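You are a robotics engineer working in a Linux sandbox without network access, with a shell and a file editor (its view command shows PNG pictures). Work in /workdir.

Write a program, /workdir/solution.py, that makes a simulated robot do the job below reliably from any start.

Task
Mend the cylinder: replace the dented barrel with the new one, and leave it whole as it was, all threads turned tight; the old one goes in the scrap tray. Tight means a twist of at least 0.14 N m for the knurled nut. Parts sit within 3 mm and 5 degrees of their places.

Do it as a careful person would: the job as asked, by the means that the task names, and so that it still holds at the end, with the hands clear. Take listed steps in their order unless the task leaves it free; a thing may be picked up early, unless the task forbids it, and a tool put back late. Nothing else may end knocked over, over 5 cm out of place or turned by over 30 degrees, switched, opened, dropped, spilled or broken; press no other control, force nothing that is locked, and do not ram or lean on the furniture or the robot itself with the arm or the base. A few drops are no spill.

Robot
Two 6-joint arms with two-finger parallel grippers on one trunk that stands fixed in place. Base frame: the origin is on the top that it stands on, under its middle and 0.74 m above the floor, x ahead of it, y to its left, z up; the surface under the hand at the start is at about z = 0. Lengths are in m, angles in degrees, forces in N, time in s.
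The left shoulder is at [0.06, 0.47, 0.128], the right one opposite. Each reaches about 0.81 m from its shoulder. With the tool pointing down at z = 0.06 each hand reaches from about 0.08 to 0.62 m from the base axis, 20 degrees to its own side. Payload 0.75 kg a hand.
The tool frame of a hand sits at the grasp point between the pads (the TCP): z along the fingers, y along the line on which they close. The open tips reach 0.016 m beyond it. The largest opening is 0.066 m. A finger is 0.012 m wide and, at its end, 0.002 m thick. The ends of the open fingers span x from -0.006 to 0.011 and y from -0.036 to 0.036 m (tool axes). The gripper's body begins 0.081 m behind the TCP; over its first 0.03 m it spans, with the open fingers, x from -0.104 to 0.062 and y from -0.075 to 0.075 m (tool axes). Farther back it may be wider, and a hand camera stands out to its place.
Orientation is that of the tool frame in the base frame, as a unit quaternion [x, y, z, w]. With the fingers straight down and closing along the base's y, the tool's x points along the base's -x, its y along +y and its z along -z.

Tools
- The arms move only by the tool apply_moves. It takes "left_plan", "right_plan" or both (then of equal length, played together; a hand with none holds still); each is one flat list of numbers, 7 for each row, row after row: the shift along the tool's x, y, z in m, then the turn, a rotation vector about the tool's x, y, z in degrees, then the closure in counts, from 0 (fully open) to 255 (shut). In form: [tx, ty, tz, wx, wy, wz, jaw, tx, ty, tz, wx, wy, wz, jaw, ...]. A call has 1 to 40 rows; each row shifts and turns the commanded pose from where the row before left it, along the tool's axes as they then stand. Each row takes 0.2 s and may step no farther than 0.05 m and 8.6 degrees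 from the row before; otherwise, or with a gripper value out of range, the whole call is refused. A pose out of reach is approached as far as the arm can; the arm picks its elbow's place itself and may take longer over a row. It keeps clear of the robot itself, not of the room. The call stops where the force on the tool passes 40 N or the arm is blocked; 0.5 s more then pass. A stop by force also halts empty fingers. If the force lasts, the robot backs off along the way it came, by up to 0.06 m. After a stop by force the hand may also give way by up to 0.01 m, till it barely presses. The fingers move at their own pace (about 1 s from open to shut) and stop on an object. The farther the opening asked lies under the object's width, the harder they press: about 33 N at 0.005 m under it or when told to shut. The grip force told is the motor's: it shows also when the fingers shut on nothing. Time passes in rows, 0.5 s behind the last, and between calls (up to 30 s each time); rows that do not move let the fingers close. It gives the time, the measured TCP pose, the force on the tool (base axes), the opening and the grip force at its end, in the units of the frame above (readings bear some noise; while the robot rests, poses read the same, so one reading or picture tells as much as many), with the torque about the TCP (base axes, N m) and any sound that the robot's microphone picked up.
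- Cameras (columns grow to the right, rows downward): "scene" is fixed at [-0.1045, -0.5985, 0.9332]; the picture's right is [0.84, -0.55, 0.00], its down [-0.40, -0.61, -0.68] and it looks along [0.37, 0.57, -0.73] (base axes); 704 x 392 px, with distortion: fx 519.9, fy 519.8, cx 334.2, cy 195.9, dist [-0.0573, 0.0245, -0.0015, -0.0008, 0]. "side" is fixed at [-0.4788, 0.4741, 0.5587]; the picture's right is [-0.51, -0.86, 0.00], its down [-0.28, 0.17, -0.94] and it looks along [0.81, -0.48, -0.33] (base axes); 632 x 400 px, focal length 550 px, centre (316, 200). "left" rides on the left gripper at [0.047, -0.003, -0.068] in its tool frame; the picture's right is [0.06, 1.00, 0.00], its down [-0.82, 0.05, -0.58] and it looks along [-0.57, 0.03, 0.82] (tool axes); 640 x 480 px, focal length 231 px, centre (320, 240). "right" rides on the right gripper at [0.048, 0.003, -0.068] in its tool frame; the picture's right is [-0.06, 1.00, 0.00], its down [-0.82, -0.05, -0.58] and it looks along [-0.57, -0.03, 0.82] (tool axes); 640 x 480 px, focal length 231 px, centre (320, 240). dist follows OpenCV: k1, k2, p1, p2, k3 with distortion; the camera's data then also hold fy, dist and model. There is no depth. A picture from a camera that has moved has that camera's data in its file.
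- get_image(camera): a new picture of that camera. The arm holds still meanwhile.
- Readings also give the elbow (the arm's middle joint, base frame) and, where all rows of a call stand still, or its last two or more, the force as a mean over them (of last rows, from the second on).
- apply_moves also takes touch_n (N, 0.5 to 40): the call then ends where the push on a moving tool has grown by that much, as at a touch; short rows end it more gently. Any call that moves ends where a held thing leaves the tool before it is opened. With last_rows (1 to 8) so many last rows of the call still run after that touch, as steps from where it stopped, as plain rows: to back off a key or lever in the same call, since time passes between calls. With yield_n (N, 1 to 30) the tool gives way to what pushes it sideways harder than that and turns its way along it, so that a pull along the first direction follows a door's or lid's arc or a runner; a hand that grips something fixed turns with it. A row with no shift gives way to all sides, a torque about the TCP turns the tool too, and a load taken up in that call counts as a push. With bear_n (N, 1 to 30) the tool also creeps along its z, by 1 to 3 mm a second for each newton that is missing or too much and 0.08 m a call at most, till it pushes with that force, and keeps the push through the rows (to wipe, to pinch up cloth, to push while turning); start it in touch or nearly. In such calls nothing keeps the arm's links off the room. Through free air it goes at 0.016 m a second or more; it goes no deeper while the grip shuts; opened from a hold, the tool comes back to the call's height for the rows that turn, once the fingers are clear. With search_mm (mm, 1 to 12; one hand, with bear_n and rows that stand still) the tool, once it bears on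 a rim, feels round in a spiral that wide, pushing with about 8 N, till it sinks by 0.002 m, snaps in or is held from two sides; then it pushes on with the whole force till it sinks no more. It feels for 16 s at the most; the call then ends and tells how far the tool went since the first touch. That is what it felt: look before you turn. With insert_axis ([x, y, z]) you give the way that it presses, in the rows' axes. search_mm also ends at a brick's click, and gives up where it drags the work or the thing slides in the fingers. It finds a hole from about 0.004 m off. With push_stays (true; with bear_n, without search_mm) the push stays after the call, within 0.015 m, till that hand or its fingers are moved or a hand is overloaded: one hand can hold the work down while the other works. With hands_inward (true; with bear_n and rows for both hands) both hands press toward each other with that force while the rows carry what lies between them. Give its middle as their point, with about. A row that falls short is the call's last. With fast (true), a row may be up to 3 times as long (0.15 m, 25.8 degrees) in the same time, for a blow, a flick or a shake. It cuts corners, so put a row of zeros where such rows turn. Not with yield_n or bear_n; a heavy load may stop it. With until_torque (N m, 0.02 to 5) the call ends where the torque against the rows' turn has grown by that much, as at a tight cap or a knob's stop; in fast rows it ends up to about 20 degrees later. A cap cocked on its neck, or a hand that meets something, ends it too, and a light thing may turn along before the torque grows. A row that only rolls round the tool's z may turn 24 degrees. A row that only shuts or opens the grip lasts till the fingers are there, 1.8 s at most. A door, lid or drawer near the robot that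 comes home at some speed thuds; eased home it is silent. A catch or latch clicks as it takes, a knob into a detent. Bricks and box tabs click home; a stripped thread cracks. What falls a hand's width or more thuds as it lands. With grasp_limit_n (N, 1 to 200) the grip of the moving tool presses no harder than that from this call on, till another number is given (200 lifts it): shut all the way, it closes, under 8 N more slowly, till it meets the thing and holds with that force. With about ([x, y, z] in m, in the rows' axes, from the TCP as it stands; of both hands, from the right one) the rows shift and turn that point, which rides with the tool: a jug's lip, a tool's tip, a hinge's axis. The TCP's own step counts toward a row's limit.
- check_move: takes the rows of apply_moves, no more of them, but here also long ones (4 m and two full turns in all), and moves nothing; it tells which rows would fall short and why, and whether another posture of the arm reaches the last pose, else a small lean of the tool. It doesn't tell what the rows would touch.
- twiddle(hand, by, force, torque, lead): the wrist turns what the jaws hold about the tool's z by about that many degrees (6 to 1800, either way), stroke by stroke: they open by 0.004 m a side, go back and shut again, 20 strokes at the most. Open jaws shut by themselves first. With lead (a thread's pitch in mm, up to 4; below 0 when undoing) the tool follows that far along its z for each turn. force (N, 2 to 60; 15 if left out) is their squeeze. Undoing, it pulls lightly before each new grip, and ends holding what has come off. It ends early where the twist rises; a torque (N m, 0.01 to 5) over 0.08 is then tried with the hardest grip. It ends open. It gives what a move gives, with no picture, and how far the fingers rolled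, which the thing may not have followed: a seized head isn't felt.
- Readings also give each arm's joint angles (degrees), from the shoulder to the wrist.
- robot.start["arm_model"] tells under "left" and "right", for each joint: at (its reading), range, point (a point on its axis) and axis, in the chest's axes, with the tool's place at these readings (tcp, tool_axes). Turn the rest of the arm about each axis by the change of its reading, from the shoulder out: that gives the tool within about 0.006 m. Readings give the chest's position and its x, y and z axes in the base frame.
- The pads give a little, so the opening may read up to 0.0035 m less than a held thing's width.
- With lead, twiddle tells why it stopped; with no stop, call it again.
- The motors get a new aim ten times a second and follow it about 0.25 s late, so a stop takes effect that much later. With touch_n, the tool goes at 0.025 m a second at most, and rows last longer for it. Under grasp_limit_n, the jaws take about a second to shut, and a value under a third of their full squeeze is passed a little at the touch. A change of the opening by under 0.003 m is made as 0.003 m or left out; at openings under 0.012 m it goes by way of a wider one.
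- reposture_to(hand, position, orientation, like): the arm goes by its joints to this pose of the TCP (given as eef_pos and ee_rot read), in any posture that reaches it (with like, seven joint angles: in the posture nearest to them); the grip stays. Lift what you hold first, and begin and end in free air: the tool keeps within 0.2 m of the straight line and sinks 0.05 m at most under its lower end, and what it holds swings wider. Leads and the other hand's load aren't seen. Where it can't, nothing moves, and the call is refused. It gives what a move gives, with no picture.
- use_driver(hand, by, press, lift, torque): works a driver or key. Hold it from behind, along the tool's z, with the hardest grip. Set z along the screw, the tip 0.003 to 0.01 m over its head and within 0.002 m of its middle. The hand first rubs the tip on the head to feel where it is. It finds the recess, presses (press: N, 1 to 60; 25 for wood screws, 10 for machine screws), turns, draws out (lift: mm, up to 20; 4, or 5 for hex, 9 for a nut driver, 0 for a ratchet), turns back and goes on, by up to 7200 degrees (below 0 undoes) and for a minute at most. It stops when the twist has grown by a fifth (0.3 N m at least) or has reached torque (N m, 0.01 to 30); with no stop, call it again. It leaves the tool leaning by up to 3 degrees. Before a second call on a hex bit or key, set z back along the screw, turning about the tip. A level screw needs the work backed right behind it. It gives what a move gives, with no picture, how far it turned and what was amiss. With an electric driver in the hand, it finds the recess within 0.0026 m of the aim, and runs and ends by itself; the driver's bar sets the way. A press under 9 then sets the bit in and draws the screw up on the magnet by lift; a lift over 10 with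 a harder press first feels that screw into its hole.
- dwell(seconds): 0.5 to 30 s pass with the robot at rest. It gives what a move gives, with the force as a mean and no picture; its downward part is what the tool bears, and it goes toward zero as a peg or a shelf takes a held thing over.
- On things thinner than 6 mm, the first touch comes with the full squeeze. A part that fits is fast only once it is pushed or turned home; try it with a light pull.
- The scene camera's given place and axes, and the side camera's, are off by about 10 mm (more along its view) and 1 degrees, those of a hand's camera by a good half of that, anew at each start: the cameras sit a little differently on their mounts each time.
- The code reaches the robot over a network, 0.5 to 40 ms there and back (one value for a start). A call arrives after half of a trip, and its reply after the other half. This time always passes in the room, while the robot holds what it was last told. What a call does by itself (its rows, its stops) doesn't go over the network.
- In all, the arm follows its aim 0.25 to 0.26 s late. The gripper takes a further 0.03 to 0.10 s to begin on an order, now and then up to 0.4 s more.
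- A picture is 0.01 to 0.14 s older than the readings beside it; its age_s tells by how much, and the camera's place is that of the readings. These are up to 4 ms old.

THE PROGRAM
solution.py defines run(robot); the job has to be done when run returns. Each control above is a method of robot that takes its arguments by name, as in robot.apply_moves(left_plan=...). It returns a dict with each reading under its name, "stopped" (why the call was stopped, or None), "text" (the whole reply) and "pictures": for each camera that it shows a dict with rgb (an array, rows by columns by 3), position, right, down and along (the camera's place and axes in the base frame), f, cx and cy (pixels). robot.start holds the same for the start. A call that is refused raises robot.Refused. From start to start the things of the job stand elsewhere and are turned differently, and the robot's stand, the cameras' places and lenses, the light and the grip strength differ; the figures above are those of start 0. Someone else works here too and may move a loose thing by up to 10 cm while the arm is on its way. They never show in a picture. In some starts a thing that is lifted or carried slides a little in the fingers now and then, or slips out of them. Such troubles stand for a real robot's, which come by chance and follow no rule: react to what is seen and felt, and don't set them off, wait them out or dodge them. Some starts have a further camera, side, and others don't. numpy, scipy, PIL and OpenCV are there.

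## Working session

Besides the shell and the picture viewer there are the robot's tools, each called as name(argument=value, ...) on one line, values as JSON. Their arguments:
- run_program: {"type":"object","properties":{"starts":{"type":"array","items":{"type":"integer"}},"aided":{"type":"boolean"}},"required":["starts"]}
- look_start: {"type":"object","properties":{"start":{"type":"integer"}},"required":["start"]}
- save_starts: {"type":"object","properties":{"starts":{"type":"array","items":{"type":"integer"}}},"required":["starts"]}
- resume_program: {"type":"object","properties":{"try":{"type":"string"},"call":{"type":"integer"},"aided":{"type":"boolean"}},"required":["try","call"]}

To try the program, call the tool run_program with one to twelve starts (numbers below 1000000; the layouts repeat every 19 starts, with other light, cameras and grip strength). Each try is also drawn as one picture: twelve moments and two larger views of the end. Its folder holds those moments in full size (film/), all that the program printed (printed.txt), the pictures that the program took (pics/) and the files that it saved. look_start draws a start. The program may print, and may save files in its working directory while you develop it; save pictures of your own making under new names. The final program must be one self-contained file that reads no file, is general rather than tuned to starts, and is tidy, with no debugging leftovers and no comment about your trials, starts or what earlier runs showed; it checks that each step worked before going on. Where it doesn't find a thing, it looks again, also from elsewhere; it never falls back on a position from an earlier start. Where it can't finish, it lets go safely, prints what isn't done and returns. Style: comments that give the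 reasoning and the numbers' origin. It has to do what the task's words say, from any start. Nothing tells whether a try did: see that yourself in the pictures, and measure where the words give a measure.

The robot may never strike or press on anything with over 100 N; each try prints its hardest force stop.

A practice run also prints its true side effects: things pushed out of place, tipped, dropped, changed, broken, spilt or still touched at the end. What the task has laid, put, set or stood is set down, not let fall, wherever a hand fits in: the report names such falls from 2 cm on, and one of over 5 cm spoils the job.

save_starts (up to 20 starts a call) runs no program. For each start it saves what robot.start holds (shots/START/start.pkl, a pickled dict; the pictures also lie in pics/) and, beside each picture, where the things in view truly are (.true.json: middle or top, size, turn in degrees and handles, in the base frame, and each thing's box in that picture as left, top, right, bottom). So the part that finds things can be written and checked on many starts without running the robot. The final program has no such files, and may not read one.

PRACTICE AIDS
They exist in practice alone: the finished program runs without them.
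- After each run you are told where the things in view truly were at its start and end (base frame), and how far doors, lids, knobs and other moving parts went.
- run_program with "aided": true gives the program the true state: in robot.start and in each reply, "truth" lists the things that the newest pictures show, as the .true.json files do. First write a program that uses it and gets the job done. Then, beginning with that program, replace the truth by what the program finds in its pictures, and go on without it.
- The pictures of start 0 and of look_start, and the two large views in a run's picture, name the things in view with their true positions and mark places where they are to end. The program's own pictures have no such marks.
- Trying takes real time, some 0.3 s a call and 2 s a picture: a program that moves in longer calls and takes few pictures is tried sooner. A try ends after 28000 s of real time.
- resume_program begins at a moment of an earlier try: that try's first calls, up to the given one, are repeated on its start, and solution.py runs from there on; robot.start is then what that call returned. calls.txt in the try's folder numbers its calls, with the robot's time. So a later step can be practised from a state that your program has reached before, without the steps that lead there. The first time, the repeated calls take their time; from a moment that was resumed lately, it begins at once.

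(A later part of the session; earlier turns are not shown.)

```bash
cd /workdir; ls; wc -l src/*.py
```

```text
__pycache__
an1.py
an2.py
an3.py
an4.py
ba.pkl
ba.py
boot.py
build.py
cal0.py
cal1.pkl
cal1.py
cal2.pkl
cal2.py
cal3.py
cal4.py
core.py
dev.py
dev0.py
dh.py
dv.py
ed.py
ex1.py
kin0.py
lay.py
m1.py
m2.py
mont.py
pics
runs
shots
solution.py
src
src_021
src_old1
src_old2
start0
summ.py
t1.py
t10.py
t11.py
t12.py
t2.py
t3.py
t4.py
t5.py
t6.py
t7.py
t8.py
t9.py
v
   73 src/p0_head.py
  265 src/p1_edges.py
   49 src/p2_shapes.py
  373 src/p3_hand.py
  129 src/p4_bench.py
  168 src/p5_things.py
  156 src/p6_plan.py
  365 src/p7_job.py
 1578 total
```

```bash
cd /workdir; cat src/p0*.py src/p1*.py src/p2*.py
```

```text
import math

import cv2
import numpy as np
from scipy import linalg, ndimage
from scipy.spatial.transform import Rotation

MM = 0.001
UP = np.array([0.0, 0.0, 1.0])


# ---------------------------------------------------------------- poses

def rot(vec):
    return cv2.Rodrigues(np.asarray(vec, float))[0]


def rotvec(matrix):
    return Rotation.from_matrix(matrix).as_rotvec()


def pose(position=(0, 0, 0), axes=None):
    T = np.eye(4)
    T[:3, 3] = position
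    if axes is not None:
        T[:3, :3] = axes
    return T


def spin(degrees):
    return pose(axes=rot(UP * math.radians(degrees)))


def shift(x=0.0, y=0.0, z=0.0):
    return pose((x, y, z))


def inv(T):
    return pose(-T[:3, :3].T @ T[:3, 3], T[:3, :3].T)


def move(T, points):
    return np.asarray(points, float) @ T[:3, :3].T + T[:3, 3]


def twist(d):
    """Six numbers (shift, rotation vector) as a pose."""
    return pose(d[:3], rot(d[3:]))


def untwist(T):
    return np.r_[T[:3, 3], rotvec(T[:3, :3])]


def wrap(degrees, period=360.0):
    return (degrees + period / 2) % period - period / 2


def heading(T):
    return math.degrees(math.atan2(T[1, 0], T[0, 0]))


def lean(T):
    """Degrees between a pose's z axis and the vertical, either way up."""
    return math.degrees(math.acos(min(1.0, abs(T[2, 2]))))


def norm(v):
    return float(np.linalg.norm(v))


def first(pair):
    return pair[0]
# ---------------------------------------------------------------- pictures and edge models

class Picture:
    """One camera frame as an ideal pinhole picture; `given` is the camera pose that came with it."""

    def __init__(self, data):
        self.f, self.centre = float(data["f"]), np.array([data["cx"], data["cy"]], float)
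        rgb = np.ascontiguousarray(data["rgb"], dtype=np.uint8)
        if data.get("dist") is not None:
            ideal = np.array([[self.f, 0, data["cx"]], [0, self.f, data["cy"]], [0, 0, 1.0]])
            lens = ideal.copy()
            lens[1, 1] = data.get("fy", self.f)
            rgb = cv2.undistort(rgb, lens, np.array(data["dist"], float), None, ideal)
        self.rgb = rgb
        self.height, self.width = rgb.shape[:2]
        # One exposure for all pictures, so that one contrast threshold serves in any light.
        self.image = rgb.astype(np.float32) * np.float32(150.0 / max(np.percentile(rgb[::4, ::4].mean(2), 75), 30))
        axes = np.array([data["right"], data["down"], data["along"]], float).T
        self.given = pose(data["position"], Rotation.from_matrix(axes).as_matrix())
        self.free = np.ones(rgb.shape[:2], bool)
        self.edge_maps = {}

    def sharpen(self, amount):
        self.image = np.maximum(self.image + amount * (self.image - cv2.GaussianBlur(self.image, (0, 0), 1.2)), 0)

    def project(self, points):
        return points[..., :2] / np.maximum(points[..., 2:], 1e-4) * self.f + self.centre

    def rays(self, pixels):
        xy = (np.asarray(pixels, float) - self.centre) / self.f
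        return np.concatenate([xy, np.ones(xy.shape[:-1] + (1,))], -1)

    def on_level(self, camera, pixels, z):
        """Where the rays through these pixels meet the height z."""
        way = self.rays(pixels) @ camera[:3, :3].T
        return camera[:3, 3] + way * (z - camera[2, 3]) / np.minimum(way[..., 2:], -1e-3)

    def shows(self, pixels, margin=3):
        x, y = pixels[..., 0], pixels[..., 1]
        inside = (x > margin) & (y > margin) & (x < self.width - 1 - margin) & (y < self.height - 1 - margin)
        return inside & self.free[np.clip(y, 0, self.height - 1).astype(int), np.clip(x, 0, self.width - 1).astype(int)]

    def colours(self, pixels):
        flat = np.asarray(pixels, np.float32).reshape(-1, 2)
        count = len(flat)
        flat = np.resize(flat, (count // 1024 + 1, 1024, 2))
        found = cv2.remap(self.image, flat, None, cv2.INTER_LINEAR, borderMode=cv2.BORDER_REPLICATE)
        return found.reshape(-1, 3)[:count].reshape(np.shape(pixels)[:-1] + (3,))

    def contrast(self, pixels, normals, reach):
        """Colour change per pixel along each normal, in half-pixel steps, averaged along the edge."""
        steps = np.arange(-reach - 1, reach + 1.01, 0.5)
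        along = np.stack([-normals[:, 1], normals[:, 0]], 1)
        line = pixels[:, None] + steps[None, :, None] * normals[:, None]
        profile = sum(self.colours(line + side * along[:, None]) for side in (-1.0, 0.0, 1.0)) / 3
        return steps[1:-1], np.linalg.norm(profile[:, 2:] - profile[:, :-2], axis=2) / math.sqrt(3)

    def edges_near(self, pixels, normals, reach):
        """Offsets along each normal of the contrast peaks, and how sure each is (0 where there is none)."""
        steps, g = self.contrast(pixels, normals, reach)
        before, at, after = g[:, :-2], g[:, 1:-1], g[:, 2:]
        peak = (at >= before) & (at > after) & (at > 0.35 * ndimage.maximum_filter1d(g, 9, axis=1)[:, 1:-1])
        offsets = steps[1:-1] + 0.25 * (before - after) / np.minimum(before - 2 * at + after, -1e-6) * peak
        return offsets, peak * at ** 2 / (at ** 2 + 10.0 ** 2) * (at > 4)

    def edge_map(self, slack):
        """For each pixel and each of 8 directions: how well an edge of that direction shows within `slack` pixels."""
        if not self.edge_maps:
            smooth = cv2.GaussianBlur(self.image, (0, 0), 0.7)
            gx, gy = cv2.Scharr(smooth, -1, 1, 0) / 32, cv2.Scharr(smooth, -1, 0, 1) / 32
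            xx, yy, xy = (gx * gx).mean(2), (gy * gy).mean(2), (gx * gy).mean(2)
            angle, strength = np.arctan2(2 * xy, xx - yy), (xx + yy) / (xx + yy + 6.0 ** 2)
            self.edge_maps[0] = [strength * np.maximum(np.cos(angle - k * math.pi / 4), 0) ** 2 for k in range(8)]
        if slack not in self.edge_maps:
            spread = [cv2.dilate(m, np.ones((2 * slack - 1,) * 2, np.uint8)) for m in self.edge_maps[0]]
            self.edge_maps[slack] = np.array([cv2.blur(m, (3, 3)) for m in spread])
        return self.edge_maps[slack]


class Shape:
    """A rigid thing as the edges that show in a picture and the solids that hide other edges (mm in, m out)."""

    def __init__(self):
        self.points, self.ways = np.zeros((0, 3)), np.zeros((0, 3))
        self.sides, self.boxes, self.drums = [], [], []

    def _add(self, points, ways):
        self.points, self.ways = np.r_[self.points, points * MM], np.r_[self.ways, ways]
        return self

    def line(self, a, b, count):
        a, b = np.array(a, float), np.array(b, float)
        return self._add(a + np.outer((np.arange(count) + 1) / (count + 1), b - a), np.tile((b - a) / norm(b - a), (count, 1)))

    def outline(self, hx, hy, z, count):
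        corners = [(hx, hy, z), (-hx, hy, z), (-hx, -hy, z), (hx, -hy, z)]
        for k in range(4):
            self.line(corners[k - 1], corners[k], count)
        return self

    def circle(self, x, y, z, r, count):
        t = (np.arange(count) + 0.5) * 2 * math.pi / count
        return self._add(np.c_[x + r * np.cos(t), y + r * np.sin(t), np.full(count, z)], np.c_[-np.sin(t), np.cos(t), 0 * t])

    def box(self, hx, hy, z0, z1):
        self.boxes.append((np.array([-hx, -hy, z0]) * MM, np.array([hx, hy, z1]) * MM))
        return self

    def drum(self, x, y, r, z0, z1, count=0, hollow=False):
        """An upright cylinder or open tube, with `count` points on each of its two outlines."""
        self.drums.append((*np.array([x, y, r, z0, z1]) * MM, hollow))
        if count:
            self.sides.append((np.array([x, y]) * MM, r * MM, (z0 + (z1 - z0) * (np.arange(count) + 1) / (count + 1)) * MM))
        return self

    def edges(self, eye):
        points, ways = [self.points], [self.ways]
        for middle, r, heights in self.sides:
            towards = eye[:2] - middle
            grazing = math.acos(min(1.0, r / max(norm(towards), 1e-6)))
            for angle in math.atan2(towards[1], towards[0]) + np.array([-grazing, grazing]):
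                points.append(np.c_[np.tile(middle + r * np.array([math.cos(angle), math.sin(angle)]), (len(heights), 1)), heights])
                ways.append(np.tile(UP, (len(heights), 1)))
        return np.concatenate(points), np.concatenate(ways)

    def hides(self, eye, points):
        """Which sight lines pass through a solid; solids are shrunk a little so that their own edges show."""
        way = points - eye
        way = np.where(np.abs(way) < 1e-9, 1e-9, way)
        hidden = np.zeros(len(points), bool)
        skin = 0.15 * MM
        for low, high in self.boxes:
            a, b = (low + skin - eye) / way, (high - skin - eye) / way
            hidden |= np.maximum(np.minimum(a, b).max(1), 0) < np.minimum(np.maximum(a, b).min(1), 1)
        flat = (way[:, :2] ** 2).sum(1)
        for x, y, r, z0, z1, hollow in self.drums:
            off = eye[:2] - (x, y)
            middle = -(way[:, :2] @ off) / flat
            half = np.sqrt(np.maximum(middle ** 2 - (off @ off - (r - skin) ** 2) / flat, 0))
            a, b = (z0 + skin - eye[2]) / way[:, 2], (z1 - skin - eye[2]) / way[:, 2]
            enter, leave = np.maximum(np.minimum(a, b), 0), np.minimum(np.maximum(a, b), 1)
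            crosses = np.maximum(middle - half, enter) < np.minimum(middle + half, leave)
            hidden |= crosses & ~(hollow & (middle - half < enter) & (middle + half > leave))
        return hidden


def moved(M, things):
    return [(shape, M @ T) for shape, T in things]


def visible_edges(pic, camera, things, hiding=()):
    """Edge points and directions of (shape, pose) pairs that the camera can see, in the frame of the poses."""
    points, ways = [], []
    for shape, T in things:
        p, w = shape.edges(move(inv(T), camera[:3, 3]))
        points.append(move(T, p))
        ways.append(w @ T[:3, :3].T)
    points, ways = np.concatenate(points), np.concatenate(ways)
    local = move(inv(camera), points)
    seen = (local[:, 2] > 0.01) & pic.shows(pic.project(local))
    for shape, T in list(things) + list(hiding):
        back = inv(T)
        seen &= ~shape.hides(move(back, camera[:3, 3]), move(back, points))
    return points[seen], ways[seen]


def in_picture(pic, camera, points, ways):
    """Pixels and edge normals."""
    local = move(inv(camera), points)
    pixels = pic.project(local)
    along = pic.project(local + 1e-4 * ways @ camera[:3, :3]) - pixels
    along /= np.maximum(np.linalg.norm(along, axis=1, keepdims=True), 1e-9)
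    return pixels, np.c_[along[:, 1], -along[:, 0]]


def edge_terms(pic, camera, points, ways, blur):
    """For a least-squares fit: each point's miss in pixels, its weight, and the miss's slope by the point's place.

    Every contrast peak near a point votes, the nearer the more; a point with no peak within `blur` drops out.
    """
    pixels, normals = in_picture(pic, camera, points, ways)
    offsets, sure = pic.edges_near(pixels, normals, math.ceil(2.5 * blur + 0.5))
    votes = sure * np.exp(-0.5 * (offsets / blur) ** 2)
    total = votes.sum(1)
    miss = (votes * offsets).sum(1) / np.maximum(total, 1e-9)
    local = move(inv(camera), points)
    slope = np.c_[normals, -(normals * local[:, :2]).sum(1) / local[:, 2]] * pic.f / local[:, 2:]
    return miss, total / (total + 0.25), slope @ camera[:3, :3].T


def support(pic, camera, things, hiding=()):
    """The share of the visible edge points that have an edge within a pixel, and their number."""
    points, ways = visible_edges(pic, camera, things, hiding)
    if not len(points):
        return 0.0, 0
    offsets, sure = pic.edges_near(*in_picture(pic, camera, points, ways), 2)
    return float(np.minimum(1.5 * (sure * np.exp(-0.5 * (offsets / 0.7) ** 2)).max(1), 1).mean()), len(points)


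def fit_pose(edges_at, pic, camera, pivot, spread, blurs):
    """Slide a set of edges onto the picture. Returns the motion that does it and that motion's covariance.

    `edges_at(motion)` gives the visible edges after a motion; `spread` is the prior (6 x 6) on the motion,
    as a shift and turn in the axes of the pose `pivot`.
    """
    prior, d = np.linalg.inv(spread), np.zeros(6)
    info, axes = prior, pivot[:3, :3]
    for blur in blurs:
        points, ways = edges_at(pivot @ twist(d) @ inv(pivot))
        if len(points) < 6:
            break
        miss, weight, slope = edge_terms(pic, camera, points, ways, blur)
        J = np.c_[slope @ axes, np.cross(points - move(pivot, d[:3]), slope) @ axes]
        # Neighbouring points err together, so each counts as if it were good to a pixel or so.
        weight = weight / max(0.8, blur) ** 2
        info = prior + J.T @ (J * weight[:, None])
        step = np.linalg.solve(info, J.T @ (weight * miss) - prior @ d)
        d = np.r_[d[:3] + step[:3], rotvec(rot(step[3:]) @ rot(d[3:]))]
    return pivot @ twist(d) @ inv(pivot), np.linalg.inv(info)


def spread_of(mm, degrees):
    return np.diag(np.r_[np.broadcast_to(mm, 3) * MM, np.radians(np.broadcast_to(degrees, 3))] ** 2)


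def best_shift(pic, camera, points, ways, reach):
    """The whole-picture shift in pixels that puts most edge points on edges, as a turn of the things about the camera."""
    pixels, normals = in_picture(pic, camera, points, ways)
    steps, g = pic.contrast(pixels, normals, math.ceil(1.5 * reach))
    g = ndimage.maximum_filter1d(g ** 2 / (g ** 2 + 15.0 ** 2), 3, axis=1)
    grid = np.stack(np.meshgrid(*[np.arange(-reach, reach + 0.1, 1.0)] * 2), -1).reshape(-1, 2)
    index = np.rint((grid @ normals.T - steps[0]) * 2).astype(int)
    best = grid[g[np.arange(len(points)), index].mean(1).argmax()]
    a, b = pic.rays([pixels.mean(0), pixels.mean(0) + best])
    return camera @ pose(axes=rot(np.cross(a, b) / norm(a) / norm(b))) @ inv(camera)


def scan(pic, camera, points, ways, poses, slack):
    """A quick score for each of many poses of a set of edge points; points out of sight count as half-hearted."""
    maps, scores = pic.edge_map(slack), []
    for chunk in np.array_split(inv(camera) @ poses, len(poses) * len(points) // 200000 + 1):
        turn = chunk[:, :3, :3].transpose(0, 2, 1)
        local, along = points @ turn + chunk[:, None, :3, 3], ways @ turn
        pixels = pic.project(local)
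        dx, dy = np.moveaxis(along[..., :2] * local[..., 2:] - local[..., :2] * along[..., 2:], -1, 0)
        direction = np.rint(np.arctan2(-dx, dy) * 8 / math.pi).astype(int) % 8
        x, y = np.moveaxis(np.rint(np.clip(pixels, 0, (pic.width - 1, pic.height - 1))).astype(int), -1, 0)
        scores.append(np.where(pic.shows(pixels), maps[direction, y, x], 0.25).mean(1))
    return np.concatenate(scores)


def grid_of(*axes):
    """Poses for all combinations of shifts (three axes, m) and turns (three more, degrees)."""
    d = np.stack(np.meshgrid(*axes), -1).reshape(-1, 6).astype(float)
    poses = np.tile(np.eye(4), (len(d), 1, 1))
    poses[:, :3, 3], poses[:, :3, :3] = d[:, :3], Rotation.from_rotvec(np.radians(d[:, 3:])).as_matrix()
    return poses


def fit_thing(pic, camera, shape, T, spread, hiding=(), pivot=None):
    """How well the picture supports a thing near T, and its pose. `spread` is about `pivot`, or the thing's own origin."""
    M, _ = fit_pose(lambda M: visible_edges(pic, camera, [(shape, M @ T)], hiding), pic, camera, T if pivot is None else pivot,
                    spread, [3, 2, 2, 1.5, 1, 1, 0.8])
    score, count = support(pic, camera, [(shape, M @ T)], hiding)
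    return score * min(1.0, count / 30), M @ T
# ---------------------------------------------------------------- the cylinder's parts
# Sizes in mm, measured in close-up pictures. Each part has its origin in the middle of its seating face.

CORNERS = [(-23, -23), (23, 23), (-23, 23), (23, -23)]   # tie rods, in crosswise order
BARREL_SEAT, PISTON_TOP, COVER_SEAT, NUT_SEAT, ROD_TOP = 70, 105, 140, 160, 170
THREAD = 6                                              # a nut is free this far above its seat; the pitch is 1 mm
RODS = np.array([26, 26, ROD_TOP]) * MM                 # how far the four reach from the middle of the cylinder's foot
TRAY_HALF = np.array([85, 75]) * MM


def stand_shape():
    s = Shape().outline(49.8, 74.8, 7, 22).outline(50, 75, 0.5, 22).box(50, 75, 0, 7.5)
    s.outline(39.7, 43, 45.4, 12).box(40, 43, 8, 45.6).outline(30, 30, 46, 10).box(30, 30, 46, BARREL_SEAT)
    for x, y in CORNERS:
        s.circle(math.copysign(34, x), math.copysign(61, y), 12.7, 6.5, 12)
        s.drum(x, y, 2.9, BARREL_SEAT, 156, 10).drum(x, y, 3.05, 156, 168.7, 4).circle(x, y, ROD_TOP + 0.2, 2, 8)
    return s.circle(0, 0, PISTON_TOP, 20.25, 30).drum(0, 0, 23.1, BARREL_SEAT, 101, 4)


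def cover_shape():
    s = Shape().outline(29.9, 29.9, 0, 14).outline(29.9, 29.9, 20, 14).box(30, 30, 0, 20)
    for x, y in CORNERS:
        s.circle(x, y, 20, 3.9, 12)
    return s.circle(0, 0, 22, 7.9, 20).circle(0, 0, 22, 4.4, 14)


def barrel_shape():
    return (Shape().circle(0, 0, 70, 26.1, 48).circle(0, 0, 70, 23.7, 48).circle(0, 0, 0, 26.1, 30).circle(0, 0, 0, 23.7, 30)
            .drum(0, 0, 26.2, 0, 70, 10, hollow=True))


STAND, COVER, NEW_BARREL = stand_shape(), cover_shape(), barrel_shape()
OLD_BARREL = barrel_shape().circle(0, 0, 10.8, 26.6, 30).circle(0, 0, 28.4, 26.6, 30)   # with its red band
NUT = (Shape().circle(0, 0, 20, 10.83, 28).circle(0, 0, 20, 3.15, 12).circle(0, 0, 8, 10.83, 24)
       .drum(0, 0, 10.83, 8, 20, 3).drum(0, 0, 6.45, 0, 8, 2))


def finger_shape(gap):
    """The fingers' three straight outline edges in the tool frame."""
    s = Shape()
    for side in (-1, 1):
        for a, b, count in (((8.36, 2.21, 15), (14.35, 15.35, -15), 24), ((8, 0.13, 16.2), (-0.3, 0, 15.8), 8),
                            ((-1.65, 0, 15), (-24.66, 6.39, -48), 36)):
            s.line(*[(x, side * (y + gap / 2 / MM), z) for x, y, z in (a, b)], count)
    return s


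FINGER_OUTLINE = np.array([(8.4, 0, 16), (8.4, 2.2, 16), (15, 16, -17), (27.5, 25, -45), (27.5, 48, -45), (0, 48, -62),
                           (-27, 7, -56), (-1.6, 0, 16)]) * MM
```

```bash
cd /workdir; cat src/p3*.py
```

```text
# ---------------------------------------------------------------- one arm

OPEN, SHUT = 0, 255
TIP = 16 * MM                                             # the fingertips lie this far beyond the TCP
FLIP = pose(axes=np.diag([-1.0, 1.0, -1.0]))              # fingers down, camera on the robot's side
SLACK = np.radians([0.13, 1.05, 0.42, 0.1, 0.27, 0.17])  # half the dead band of each joint, from step tests
SAG = np.radians([0.5, 2.0, 1.2, 0.6, 0.8, 0.6])         # the most that gravity and chance shift those bands
LOCAL_ERROR = spread_of(0.7, 0.15)                        # what joint offsets leave unexplained
WAIST = math.radians(76.5)                                # check_move: at 77 degrees the arm meets the trunk


class Trouble(Exception):
    """A step did not work out."""


class Missing(Trouble):
    """A part does not show where it should."""

    def __init__(self, part, view):
        super().__init__(f"the {part.name} is not where it was")
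        self.views = [view]


def jaw_for(gap):
    return float(np.clip((0.066 - gap) / 0.066 * 243, OPEN, SHUT))


class Hand:
    """An arm with its camera. Poses are the hand's true ones, as far as the pictures have shown them.

    The motors' readings are off by a shifted base, an offset in each joint and a small rest that changes from
    place to place; a Kalman filter learns all three from pictures of the cylinder.
    """

    def __init__(self, robot, name):
        self.robot, self.name = robot, name
        start = robot.start
        model = start["arm_model"][name]
        chest = pose(start["chest position"], np.array(start["chest axes"]).T)
        self.live = [k for k, (low, high) in enumerate(model["range"]) if high > low]
        self.limits = np.radians(np.array(model["range"])[self.live])
        self.limits[0, 1] = WAIST
        self.rest = np.radians(np.array(model["at"])[self.live])
        self.axes = np.array(model["axis"])[self.live] @ chest[:3, :3].T
        self.axes /= np.linalg.norm(self.axes, axis=1, keepdims=True)
        self.pivots = move(chest, np.array(model["point"])[self.live])
        self.rest_pose = chest @ pose(model["tcp"], Rotation.from_matrix(np.array(model["tool_axes"]).T).as_matrix())
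        self.arm_length = norm(self.pivots[2] - self.pivots[1]) + norm(self.pivots[4] - self.pivots[2])
        self.hand_length = norm(self.rest_pose[:3, 3] - self.pivots[4])
        self.side = np.sign(self.pivots[1, 1])
        self.sense = np.sign(self.axes[5] @ self.rest_pose[:3, 2])
        self.given_mount = inv(self.rest_pose) @ Picture(start["pictures"][name]).given
        self.mount = self.wood = self.softness = None
        self.part, self.hold, self.ajar = None, None, OPEN   # what it holds, that part's pose in it, the jaw that frees it
        self.axis = -UP                                      # the way that the fingers point while they turn a nut
        self.errors = np.zeros(18)
        self.doubt = linalg.block_diag(spread_of([25, 25, 6], [0.3, 0.3, 3]), np.eye(6) * math.radians(2.5) ** 2, LOCAL_ERROR)
        self.q, self.jaw, self.reply = self.rest.copy(), OPEN, start
        self.gap = start[name + "_finger_gap"]
        self.aim, self.middle = self.rest.copy(), np.zeros(6)

    # -- kinematics

    def forward(self, q):
        """The pose that the motors would read, and its Jacobian."""
        T, J = np.eye(4), np.zeros((6, 6))
        for k in range(6):
            J[:3, k], J[3:, k] = move(T, self.pivots[k]), T[:3, :3] @ self.axes[k]
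            R = rot(self.axes[k] * (q[k] - self.rest[k]))
            T = T @ pose(self.pivots[k] - R @ self.pivots[k], R)
        T = T @ self.rest_pose
        J[:3] = np.cross(J[3:].T, T[:3, 3] - J[:3].T).T
        return T, J

    def inverse(self, T, q, limits):
        """Joint angles near q for a pose, and by how much they miss it (m; a degree counts as 0.5 mm)."""
        q, weight = q.copy(), np.array([1, 1, 1, 0.03, 0.03, 0.03])
        for _ in range(40):
            F, J = self.forward(q)
            miss = weight * np.r_[T[:3, 3] - F[:3, 3], rotvec(T[:3, :3] @ F[:3, :3].T)]
            J = J * weight[:, None]
            # A joint that is at its end and would go farther is left out.
            for _ in range(2):
                step = np.linalg.solve(J.T @ J + 1e-7 * np.eye(6), J.T @ miss)
                J[:, np.where(step > 0, q >= limits[:, 1], q <= limits[:, 0])] = 0
            q = np.clip(q + step * min(1.0, 0.4 / max(abs(step).max(), 1e-9)), *limits.T)
            if abs(step).max() < 1e-5:
                break
        return q, norm(miss)

    def tool_at(self, q, errors):
        return twist(errors[:6]) @ self.forward(q + errors[6:12])[0] @ twist(errors[12:])

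    @property
    def tool(self):
        return self.tool_at(self.q, self.errors)

    @property
    def base(self):
        """The robot's base frame on the map."""
        return shift(*self.errors[:2]) @ spin(math.degrees(self.errors[5]))

    @property
    def shoulder(self):
        return move(self.base, self.pivots[1])

    @property
    def camera(self):
        return self.tool @ self.mount

    def joints_for(self, T, near):
        e = self.errors
        q, miss = self.inverse(inv(twist(e[:6])) @ T @ inv(twist(e[12:])), near + e[6:12], self.limits + e[6:12, None])
        return q - e[6:12], miss

    def waist_for(self, wrists):
        """What the first joint reads with the wrist at these places, taken from the shoulder."""
        x, y = np.moveaxis(wrists[..., :2] @ self.base[:2, :2], -1, 0)
        return np.arctan2(-self.side * y, x) - self.errors[6]

    def slope(self):
        """How the tool's pose, in its own axes, changes with each of the 18 errors."""
        back = inv(self.tool)
        return np.array([untwist(back @ self.tool_at(self.q, self.errors + d)) for d in 1e-5 * np.eye(18)]).T / 1e-5

    # -- readings

    def read(self, reply):
        """Take the joint angles from a reply, refined by its TCP position, which has more digits."""
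        self.reply, self.gap = reply, reply[self.name + "_finger_gap"]
        q = np.radians(np.array(reply[self.name + "_joint angles"])[self.live])
        F, J = self.forward(q)
        turn = Rotation.from_quat(reply[self.name + "_ee_rot"]).as_matrix()
        weight = 1 / np.array([0.12 * MM] * 3 + [0.0008] * 3)
        miss = np.r_[reply[self.name + "_eef_pos"] - F[:3, 3], rotvec(turn @ F[:3, :3].T)]
        q = q + np.linalg.lstsq(np.r_[J * weight[:, None], np.eye(6) / 0.0007], np.r_[miss * weight, np.zeros(6)], rcond=None)[0]
        # The local error fades with the way travelled (over about 0.1 m), and a little with every move.
        keep = 0.93 * math.exp(-norm((q - self.q) * [4, 4, 4, 2, 2, 0.7]))
        fade = np.r_[np.ones(12), np.full(6, keep)]
        self.errors, self.doubt = self.errors * fade, self.doubt * np.outer(fade, fade)
        self.doubt[12:, 12:] += (1 - keep ** 2) * LOCAL_ERROR
        self.q = q

    def picture(self):
        """A new picture, in which the fingers are marked as hiding what lies behind them."""
        pic = Picture(self.robot.get_image(camera=self.name)["pictures"][self.name])
        self.q = self.inverse(pic.given @ inv(self.given_mount), self.q, self.q[:, None] + [-1, 1])[0]
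        if self.mount is None:
            self.mount, self.wood = self.find_mount(pic), wood_tint(pic)
            self.softness = self.find_softness(pic)
        pic.sharpen(self.softness)
        mask = np.zeros(pic.free.shape, np.uint8)
        for side in (-1, 1):
            outline = (FINGER_OUTLINE + [0, self.gap / 2, 0]) * [1, side, 1]
            cv2.fillPoly(mask, [np.rint(pic.project(move(inv(self.mount), outline))).astype(np.int32)], 1)
        pic.free = cv2.dilate(mask, np.ones((7, 7), np.uint8)) == 0
        return pic

    def find_mount(self, pic):
        """Where the camera truly sits on the hand, from the dark outline of the open fingers."""
        fingers, back = finger_shape(self.gap), inv(self.given_mount)
        points, ways = fingers.points[::2], fingers.ways[::2]
        flesh = np.outer(np.sign(points[:, 1]), [0, self.gap / 2 + 8 * MM, 0]) + [4 * MM, 0, -5 * MM]
        pixels, inward = in_picture(pic, self.given_mount, points, ways)
        inward *= np.sign((inward * (pic.project(move(back, flesh)) - pixels)).sum(1, keepdims=True))
        grey = cv2.GaussianBlur(np.log(pic.image.mean(2) + 20), (0, 0), 1.5)
        best = np.zeros(3)
        for span, step in ((18, 2), (2.8, 0.7)):
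            axis = np.arange(-span, span + 1e-9, step) * MM
            grid = best + np.stack(np.meshgrid(axis, axis, axis), -1).reshape(-1, 3)
            pixels = pic.project(move(back, points - grid[:, None]))
            dark, light = [ndimage.map_coordinates(grey, np.moveaxis(pixels + d * inward, -1, 0)[::-1], order=0, mode="nearest")
                           for d in (2.5 * step, -2.5 * step)]
            best = grid[np.clip(light - dark, -0.5, 0.5).sum(1).argmax()]
        camera = pose(best) @ self.given_mount
        M, _ = fit_pose(lambda M: (move(M, fingers.points), fingers.ways @ M[:3, :3].T), pic, camera, camera,
                        spread_of(4, 1), [4, 3, 3, 2, 2, 1.5, 1, 1, 0.8, 0.8])
        if support(pic, camera, [(fingers, M)])[0] < 0.6:
            raise Trouble(f"the {self.name} camera does not show the fingers clearly")
        return inv(M) @ camera

    def find_softness(self, pic):
        """How much sharpening brings this camera's edges to the contrast of a crisp one's, which are 0.7 pixels wide."""
        fingers = finger_shape(self.gap)
        slopes = pic.contrast(*in_picture(pic, self.mount, fingers.points, fingers.ways), 5)[1]
        width = np.median(0.5 * slopes.sum(1) / slopes.max(1)) / math.sqrt(2 * math.pi)
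        return float(np.clip(3 * (width - 0.7), 0, 2))

    def locate(self, pic, things, hiding=()):
        """Correct the hand's pose from a picture of things that stand fixed. Returns whether they were recognised."""
        tool, camera, slope = self.tool, self.camera, self.slope()
        dice, best = np.random.default_rng(0), (0.0, None)
        for attempt in range(6):
            wide = slope @ self.doubt @ slope.T + (spread_of(1.5, 0.4) if attempt else spread_of(0.2, 0.05))
            guess = tool @ twist(dice.multivariate_normal(np.zeros(6), wide) * (attempt > 1)) @ inv(tool)
            points, ways = visible_edges(pic, camera, moved(guess, things), hiding)
            if len(points) < 80:
                continue
            # Three standard deviations of the picture's shift, for things 0.15 m away.
            reach = 3 * pic.f * math.sqrt(np.trace(wide[3:, 3:]) / 3 + np.trace(wide[:3, :3]) / 3 / 0.15 ** 2)
            if reach > 5:
                guess = best_shift(pic, camera, points, ways, min(round(reach), 40)) @ guess
            M, _ = fit_pose(lambda M: visible_edges(pic, camera, moved(M @ guess, things), hiding), pic, camera, tool,
                            4 * wide, [3, 3, 2, 2, 1.5, 1.5, 1, 1] if reach > 5 else [2, 1.5, 1.5, 1, 1])
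            best = max(best, (support(pic, camera, moved(M @ guess, things), hiding)[0], M @ guess), key=first)
            if best[0] > 0.75:
                break
        self.score = best[0]
        if best[0] > 0.66:
            self.correct(pic, things, hiding, best[1])
        return best[0] > 0.66

    def correct(self, pic, things, hiding, motion):
        """The filter's update, for things that appear moved by about `motion` from their true places."""
        tool, camera, slope, before = self.tool, self.camera, self.slope(), self.errors
        M, noise = fit_pose(lambda M: visible_edges(pic, camera, moved(M @ motion, things), hiding), pic, camera, tool,
                            spread_of(10, 3), [1, 0.8, 0.8])
        seen = inv(M @ motion) @ tool
        gain = self.doubt @ slope.T @ np.linalg.inv(slope @ self.doubt @ slope.T + noise + spread_of(0.05, 0.02))
        # Large corrections are not linear, so the update is repeated about its own result.
        for _ in range(3):
            self.errors = before + gain @ (untwist(inv(self.tool) @ seen) + slope @ (self.errors - before))
        self.doubt = self.doubt - gain @ slope @ self.doubt
        self.doubt = (self.doubt + self.doubt.T) / 2

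    # -- moving

    def anchor(self):
        """Rows count from a commanded pose that is never told. This sets it outright, to where the arm rests."""
        self.aim = np.clip(self.q + self.middle, *self.limits.T)
        T, like = self.forward(self.aim)[0], np.zeros(7)
        like[self.live] = np.degrees(self.aim)
        try:
            self.read(self.robot.reposture_to(hand=self.name, position=T[:3, 3].tolist(), like=like.tolist(),
                                              orientation=Rotation.from_matrix(T[:3, :3]).as_quat().tolist()))
        except self.robot.Refused as refusal:
            raise Trouble(f"the {self.name} arm is stuck: {refusal}") from refusal

    def call(self, rows, aim, **options):
        """Play rows that end at this aim. Returns whether a rise in torque ended them; any other stop is trouble."""
        try:
            reply = self.robot.apply_moves(**{self.name + "_plan": [float(x) for row in rows for x in row]}, **options)
        except self.robot.Refused as refusal:
            raise Trouble(f"a move was refused: {refusal}") from refusal
        self.read(reply)
        stopped = reply["stopped"]
        self.aim = self.q.copy() if stopped else aim
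        if stopped and "torque grew" in stopped:
            return True
        if stopped or "out of reach" in reply["text"]:
            self.anchor()
            raise Trouble(stopped or f"the {self.name} arm fell short")
        return False

    def follow(self, path):
        """Go through these joint angles, one row each, leading every joint by its dead band."""
        aims, q, travel = [self.aim], self.q, np.zeros(6)
        lead = np.clip(self.aim - q - self.middle, -SLACK, SLACK)
        for goal in path:
            step = goal - q
            lead = np.where(abs(step) > 3e-4, np.sign(step) * SLACK, lead)
            travel = np.where(step * travel >= 0, travel + step, step)
            q, aim = goal, np.clip(goal + self.middle + lead, self.limits[:, 0] + 0.003, self.limits[:, 1] + 0.002)
            d = untwist(inv(self.forward(aims[-1])[0]) @ self.forward(aim)[0])
            count = math.ceil(max(norm(d[:3]) / 0.04, norm(d[3:]) / math.radians(8), 1e-6))
            aims += list(np.linspace(aims[-1], aim, count + 1)[1:])
        for begin in range(0, len(aims) - 1, 39):
            part = aims[begin:begin + 40]
            poses = [self.forward(aim)[0] for aim in part]
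            steps = [untwist(inv(a) @ b) for a, b in zip(poses, poses[1:])] + [np.zeros(6)]
            self.call([[*d[:3], *np.degrees(d[3:]), self.jaw] for d in steps], part[-1])
        # What a driven joint falls short by is partly chance and partly the band's middle, which moves with gravity.
        self.middle = self.middle + np.select([abs(travel) > 0.03, abs(travel) > 3e-4], [0.7, 0.35]) * (q - self.q)
        lag = self.aim - self.q
        self.middle = np.clip(np.clip(self.middle, lag - 1.1 * SLACK - 0.002, lag + 1.1 * SLACK + 0.002), -SAG, SAG)

    def line_to(self, T, step):
        """Poses along the straight line from here to T, where a turn about the fingers goes the way the wrist allows."""
        last, miss = self.joints_for(T, self.guess_joints(T))
        if miss > 3 * MM:
            raise Trouble(f"the {self.name} hand cannot reach {np.round(T[:3, 3], 3)}")
        here, turn = self.tool[:3, 3], abs(last - self.q)
        count = 1 + math.ceil(max(norm(T[:3, 3] - here) / step, (turn[0] + turn[5]) / math.radians(7), turn[3:5].sum() / math.radians(5), 1e-6))
        tools = np.array([self.tool_at(q, self.errors) for q in np.linspace(self.q, last, count)])
        tools[:, :3, 3] = np.linspace(here, T[:3, 3], count)
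        return tools

    def guess_joints(self, T):
        """A first guess for the inverse kinematics: elbow up, waist towards T, wrist roll within its range."""
        q = np.radians([0, 5, 85, 0, 90, 0])
        for joint in (0, 5):
            F, J = self.forward(q)
            have, want = (F[:2, 3] - self.pivots[1, :2], T[:2, 3] - self.shoulder[:2]) if joint == 0 else (F[:2, 1], T[:2, 1])
            q[joint] = math.atan2(have[0] * want[1] - have[1] * want[0], have @ want) * np.sign(J[5, joint])
        return q

    def go_through(self, tools):
        path = [self.q]
        for T in tools:
            path.append(self.joints_for(T, path[-1])[0])
        self.follow(path[1:])

    def go(self, T, step=0.025):
        self.go_through(self.line_to(T, step)[1:])

    def feel_to(self, T, stride):
        """Go straight up or down to T in short legs, and stop where something is in the way. Returns how far short that was.

        The force reading is mostly friction. But the arm is soft, so a leg that is blocked shows as one that falls short,
        and pushes with only some newtons for each millimetre of it.
        """
        way = T[2, 3] - self.tool[2, 3]
        for left in np.linspace(way, 0, 1 + math.ceil(abs(way) / stride))[1:]:
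            goal, middle = shift(z=-left) @ T, self.middle
            for attempt in range(3):
                before = self.tool[2, 3]
                self.go(goal, 0.004)
                if (goal[2, 3] - self.tool[2, 3]) * np.sign(way) < 1.5 * MM:
                    break
                if attempt and (self.tool[2, 3] - before) * np.sign(way) < 0.4 * MM:
                    self.middle = middle
                    self.follow([self.q])
                    return abs(T[2, 3] - self.tool[2, 3])
        return 0.0

    def settle(self, T, within=0.5 * MM, along=1.5 * MM, degrees=0.8, point=np.eye(4), tries=12):
        """Trim the pose till `point` (a pose in the hand) is where T would bring it. Returns whether it got there.

        Each move ends some tenths of a millimetre off by chance, and the more so the more the big joints take part.
        """
        allowed = np.r_[within, within, along, np.radians([degrees, degrees, degrees])]
        for attempt in range(tries + 1):
            def miss(q):
                return untwist(inv(T @ point) @ self.tool_at(q, self.errors) @ point) / allowed

            now = miss(self.q)
            if max(norm(now[:2]), abs(now[2]), norm(now[3:5]), abs(now[5])) < 1:
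                return True
            slope = np.array([miss(self.q + d) - now for d in 1e-5 * np.eye(6)]).T / 1e-5
            for joints in ([0, 4], [0, 3, 4, 5], [0, 2, 3, 4, 5], [0, 1, 2, 3, 4, 5]):
                step = np.zeros(6)
                step[joints] = -np.linalg.lstsq(slope[:, joints], now, rcond=None)[0]
                if abs(now + slope @ step).max() < 0.6:
                    break
            if attempt < tries:
                self.follow([np.clip(self.q + step * min(1.0, 0.02 / abs(step).max()), *self.limits.T)])
        return False

    def grips(self, part):
        """The pads give, so the opening reads up to 3.5 mm short."""
        return self.jaw == SHUT and -4 * MM < self.gap - part.width < 2.5 * MM

    def set_jaw(self, jaw):
        self.jaw = jaw
        self.call([[0] * 6 + [jaw]] * 2, self.aim)

    @property
    def roll(self):
        """The last joint's aim in degrees; it grows clockwise as seen from behind the hand, as when doing up a nut."""
        return self.sense * math.degrees(self.aim[5])

    def roll_to(self, roll, jaw, step=23.9, **options):
        """Set the fingers, then turn the last joint alone. Returns whether a rise in torque ended that."""
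        turn = roll - self.roll
        count = max(1, min(37, math.ceil(abs(turn) / step)))
        rows = [[0] * 6 + [jaw]] * (jaw != self.jaw) + [[0] * 5 + [turn / count, jaw]] * count + [[0] * 6 + [jaw]] * 2
        self.jaw = jaw
        return self.call(rows, np.r_[self.aim[:5], self.sense * math.radians(roll)], **options)

    @property
    def torque(self):
        """The torque that the hand puts on what it holds, about the fingers' axis; positive when doing up."""
        return -float(self.forward(self.q)[0][:3, 2] @ self.reply[self.name + "_moment"])
```

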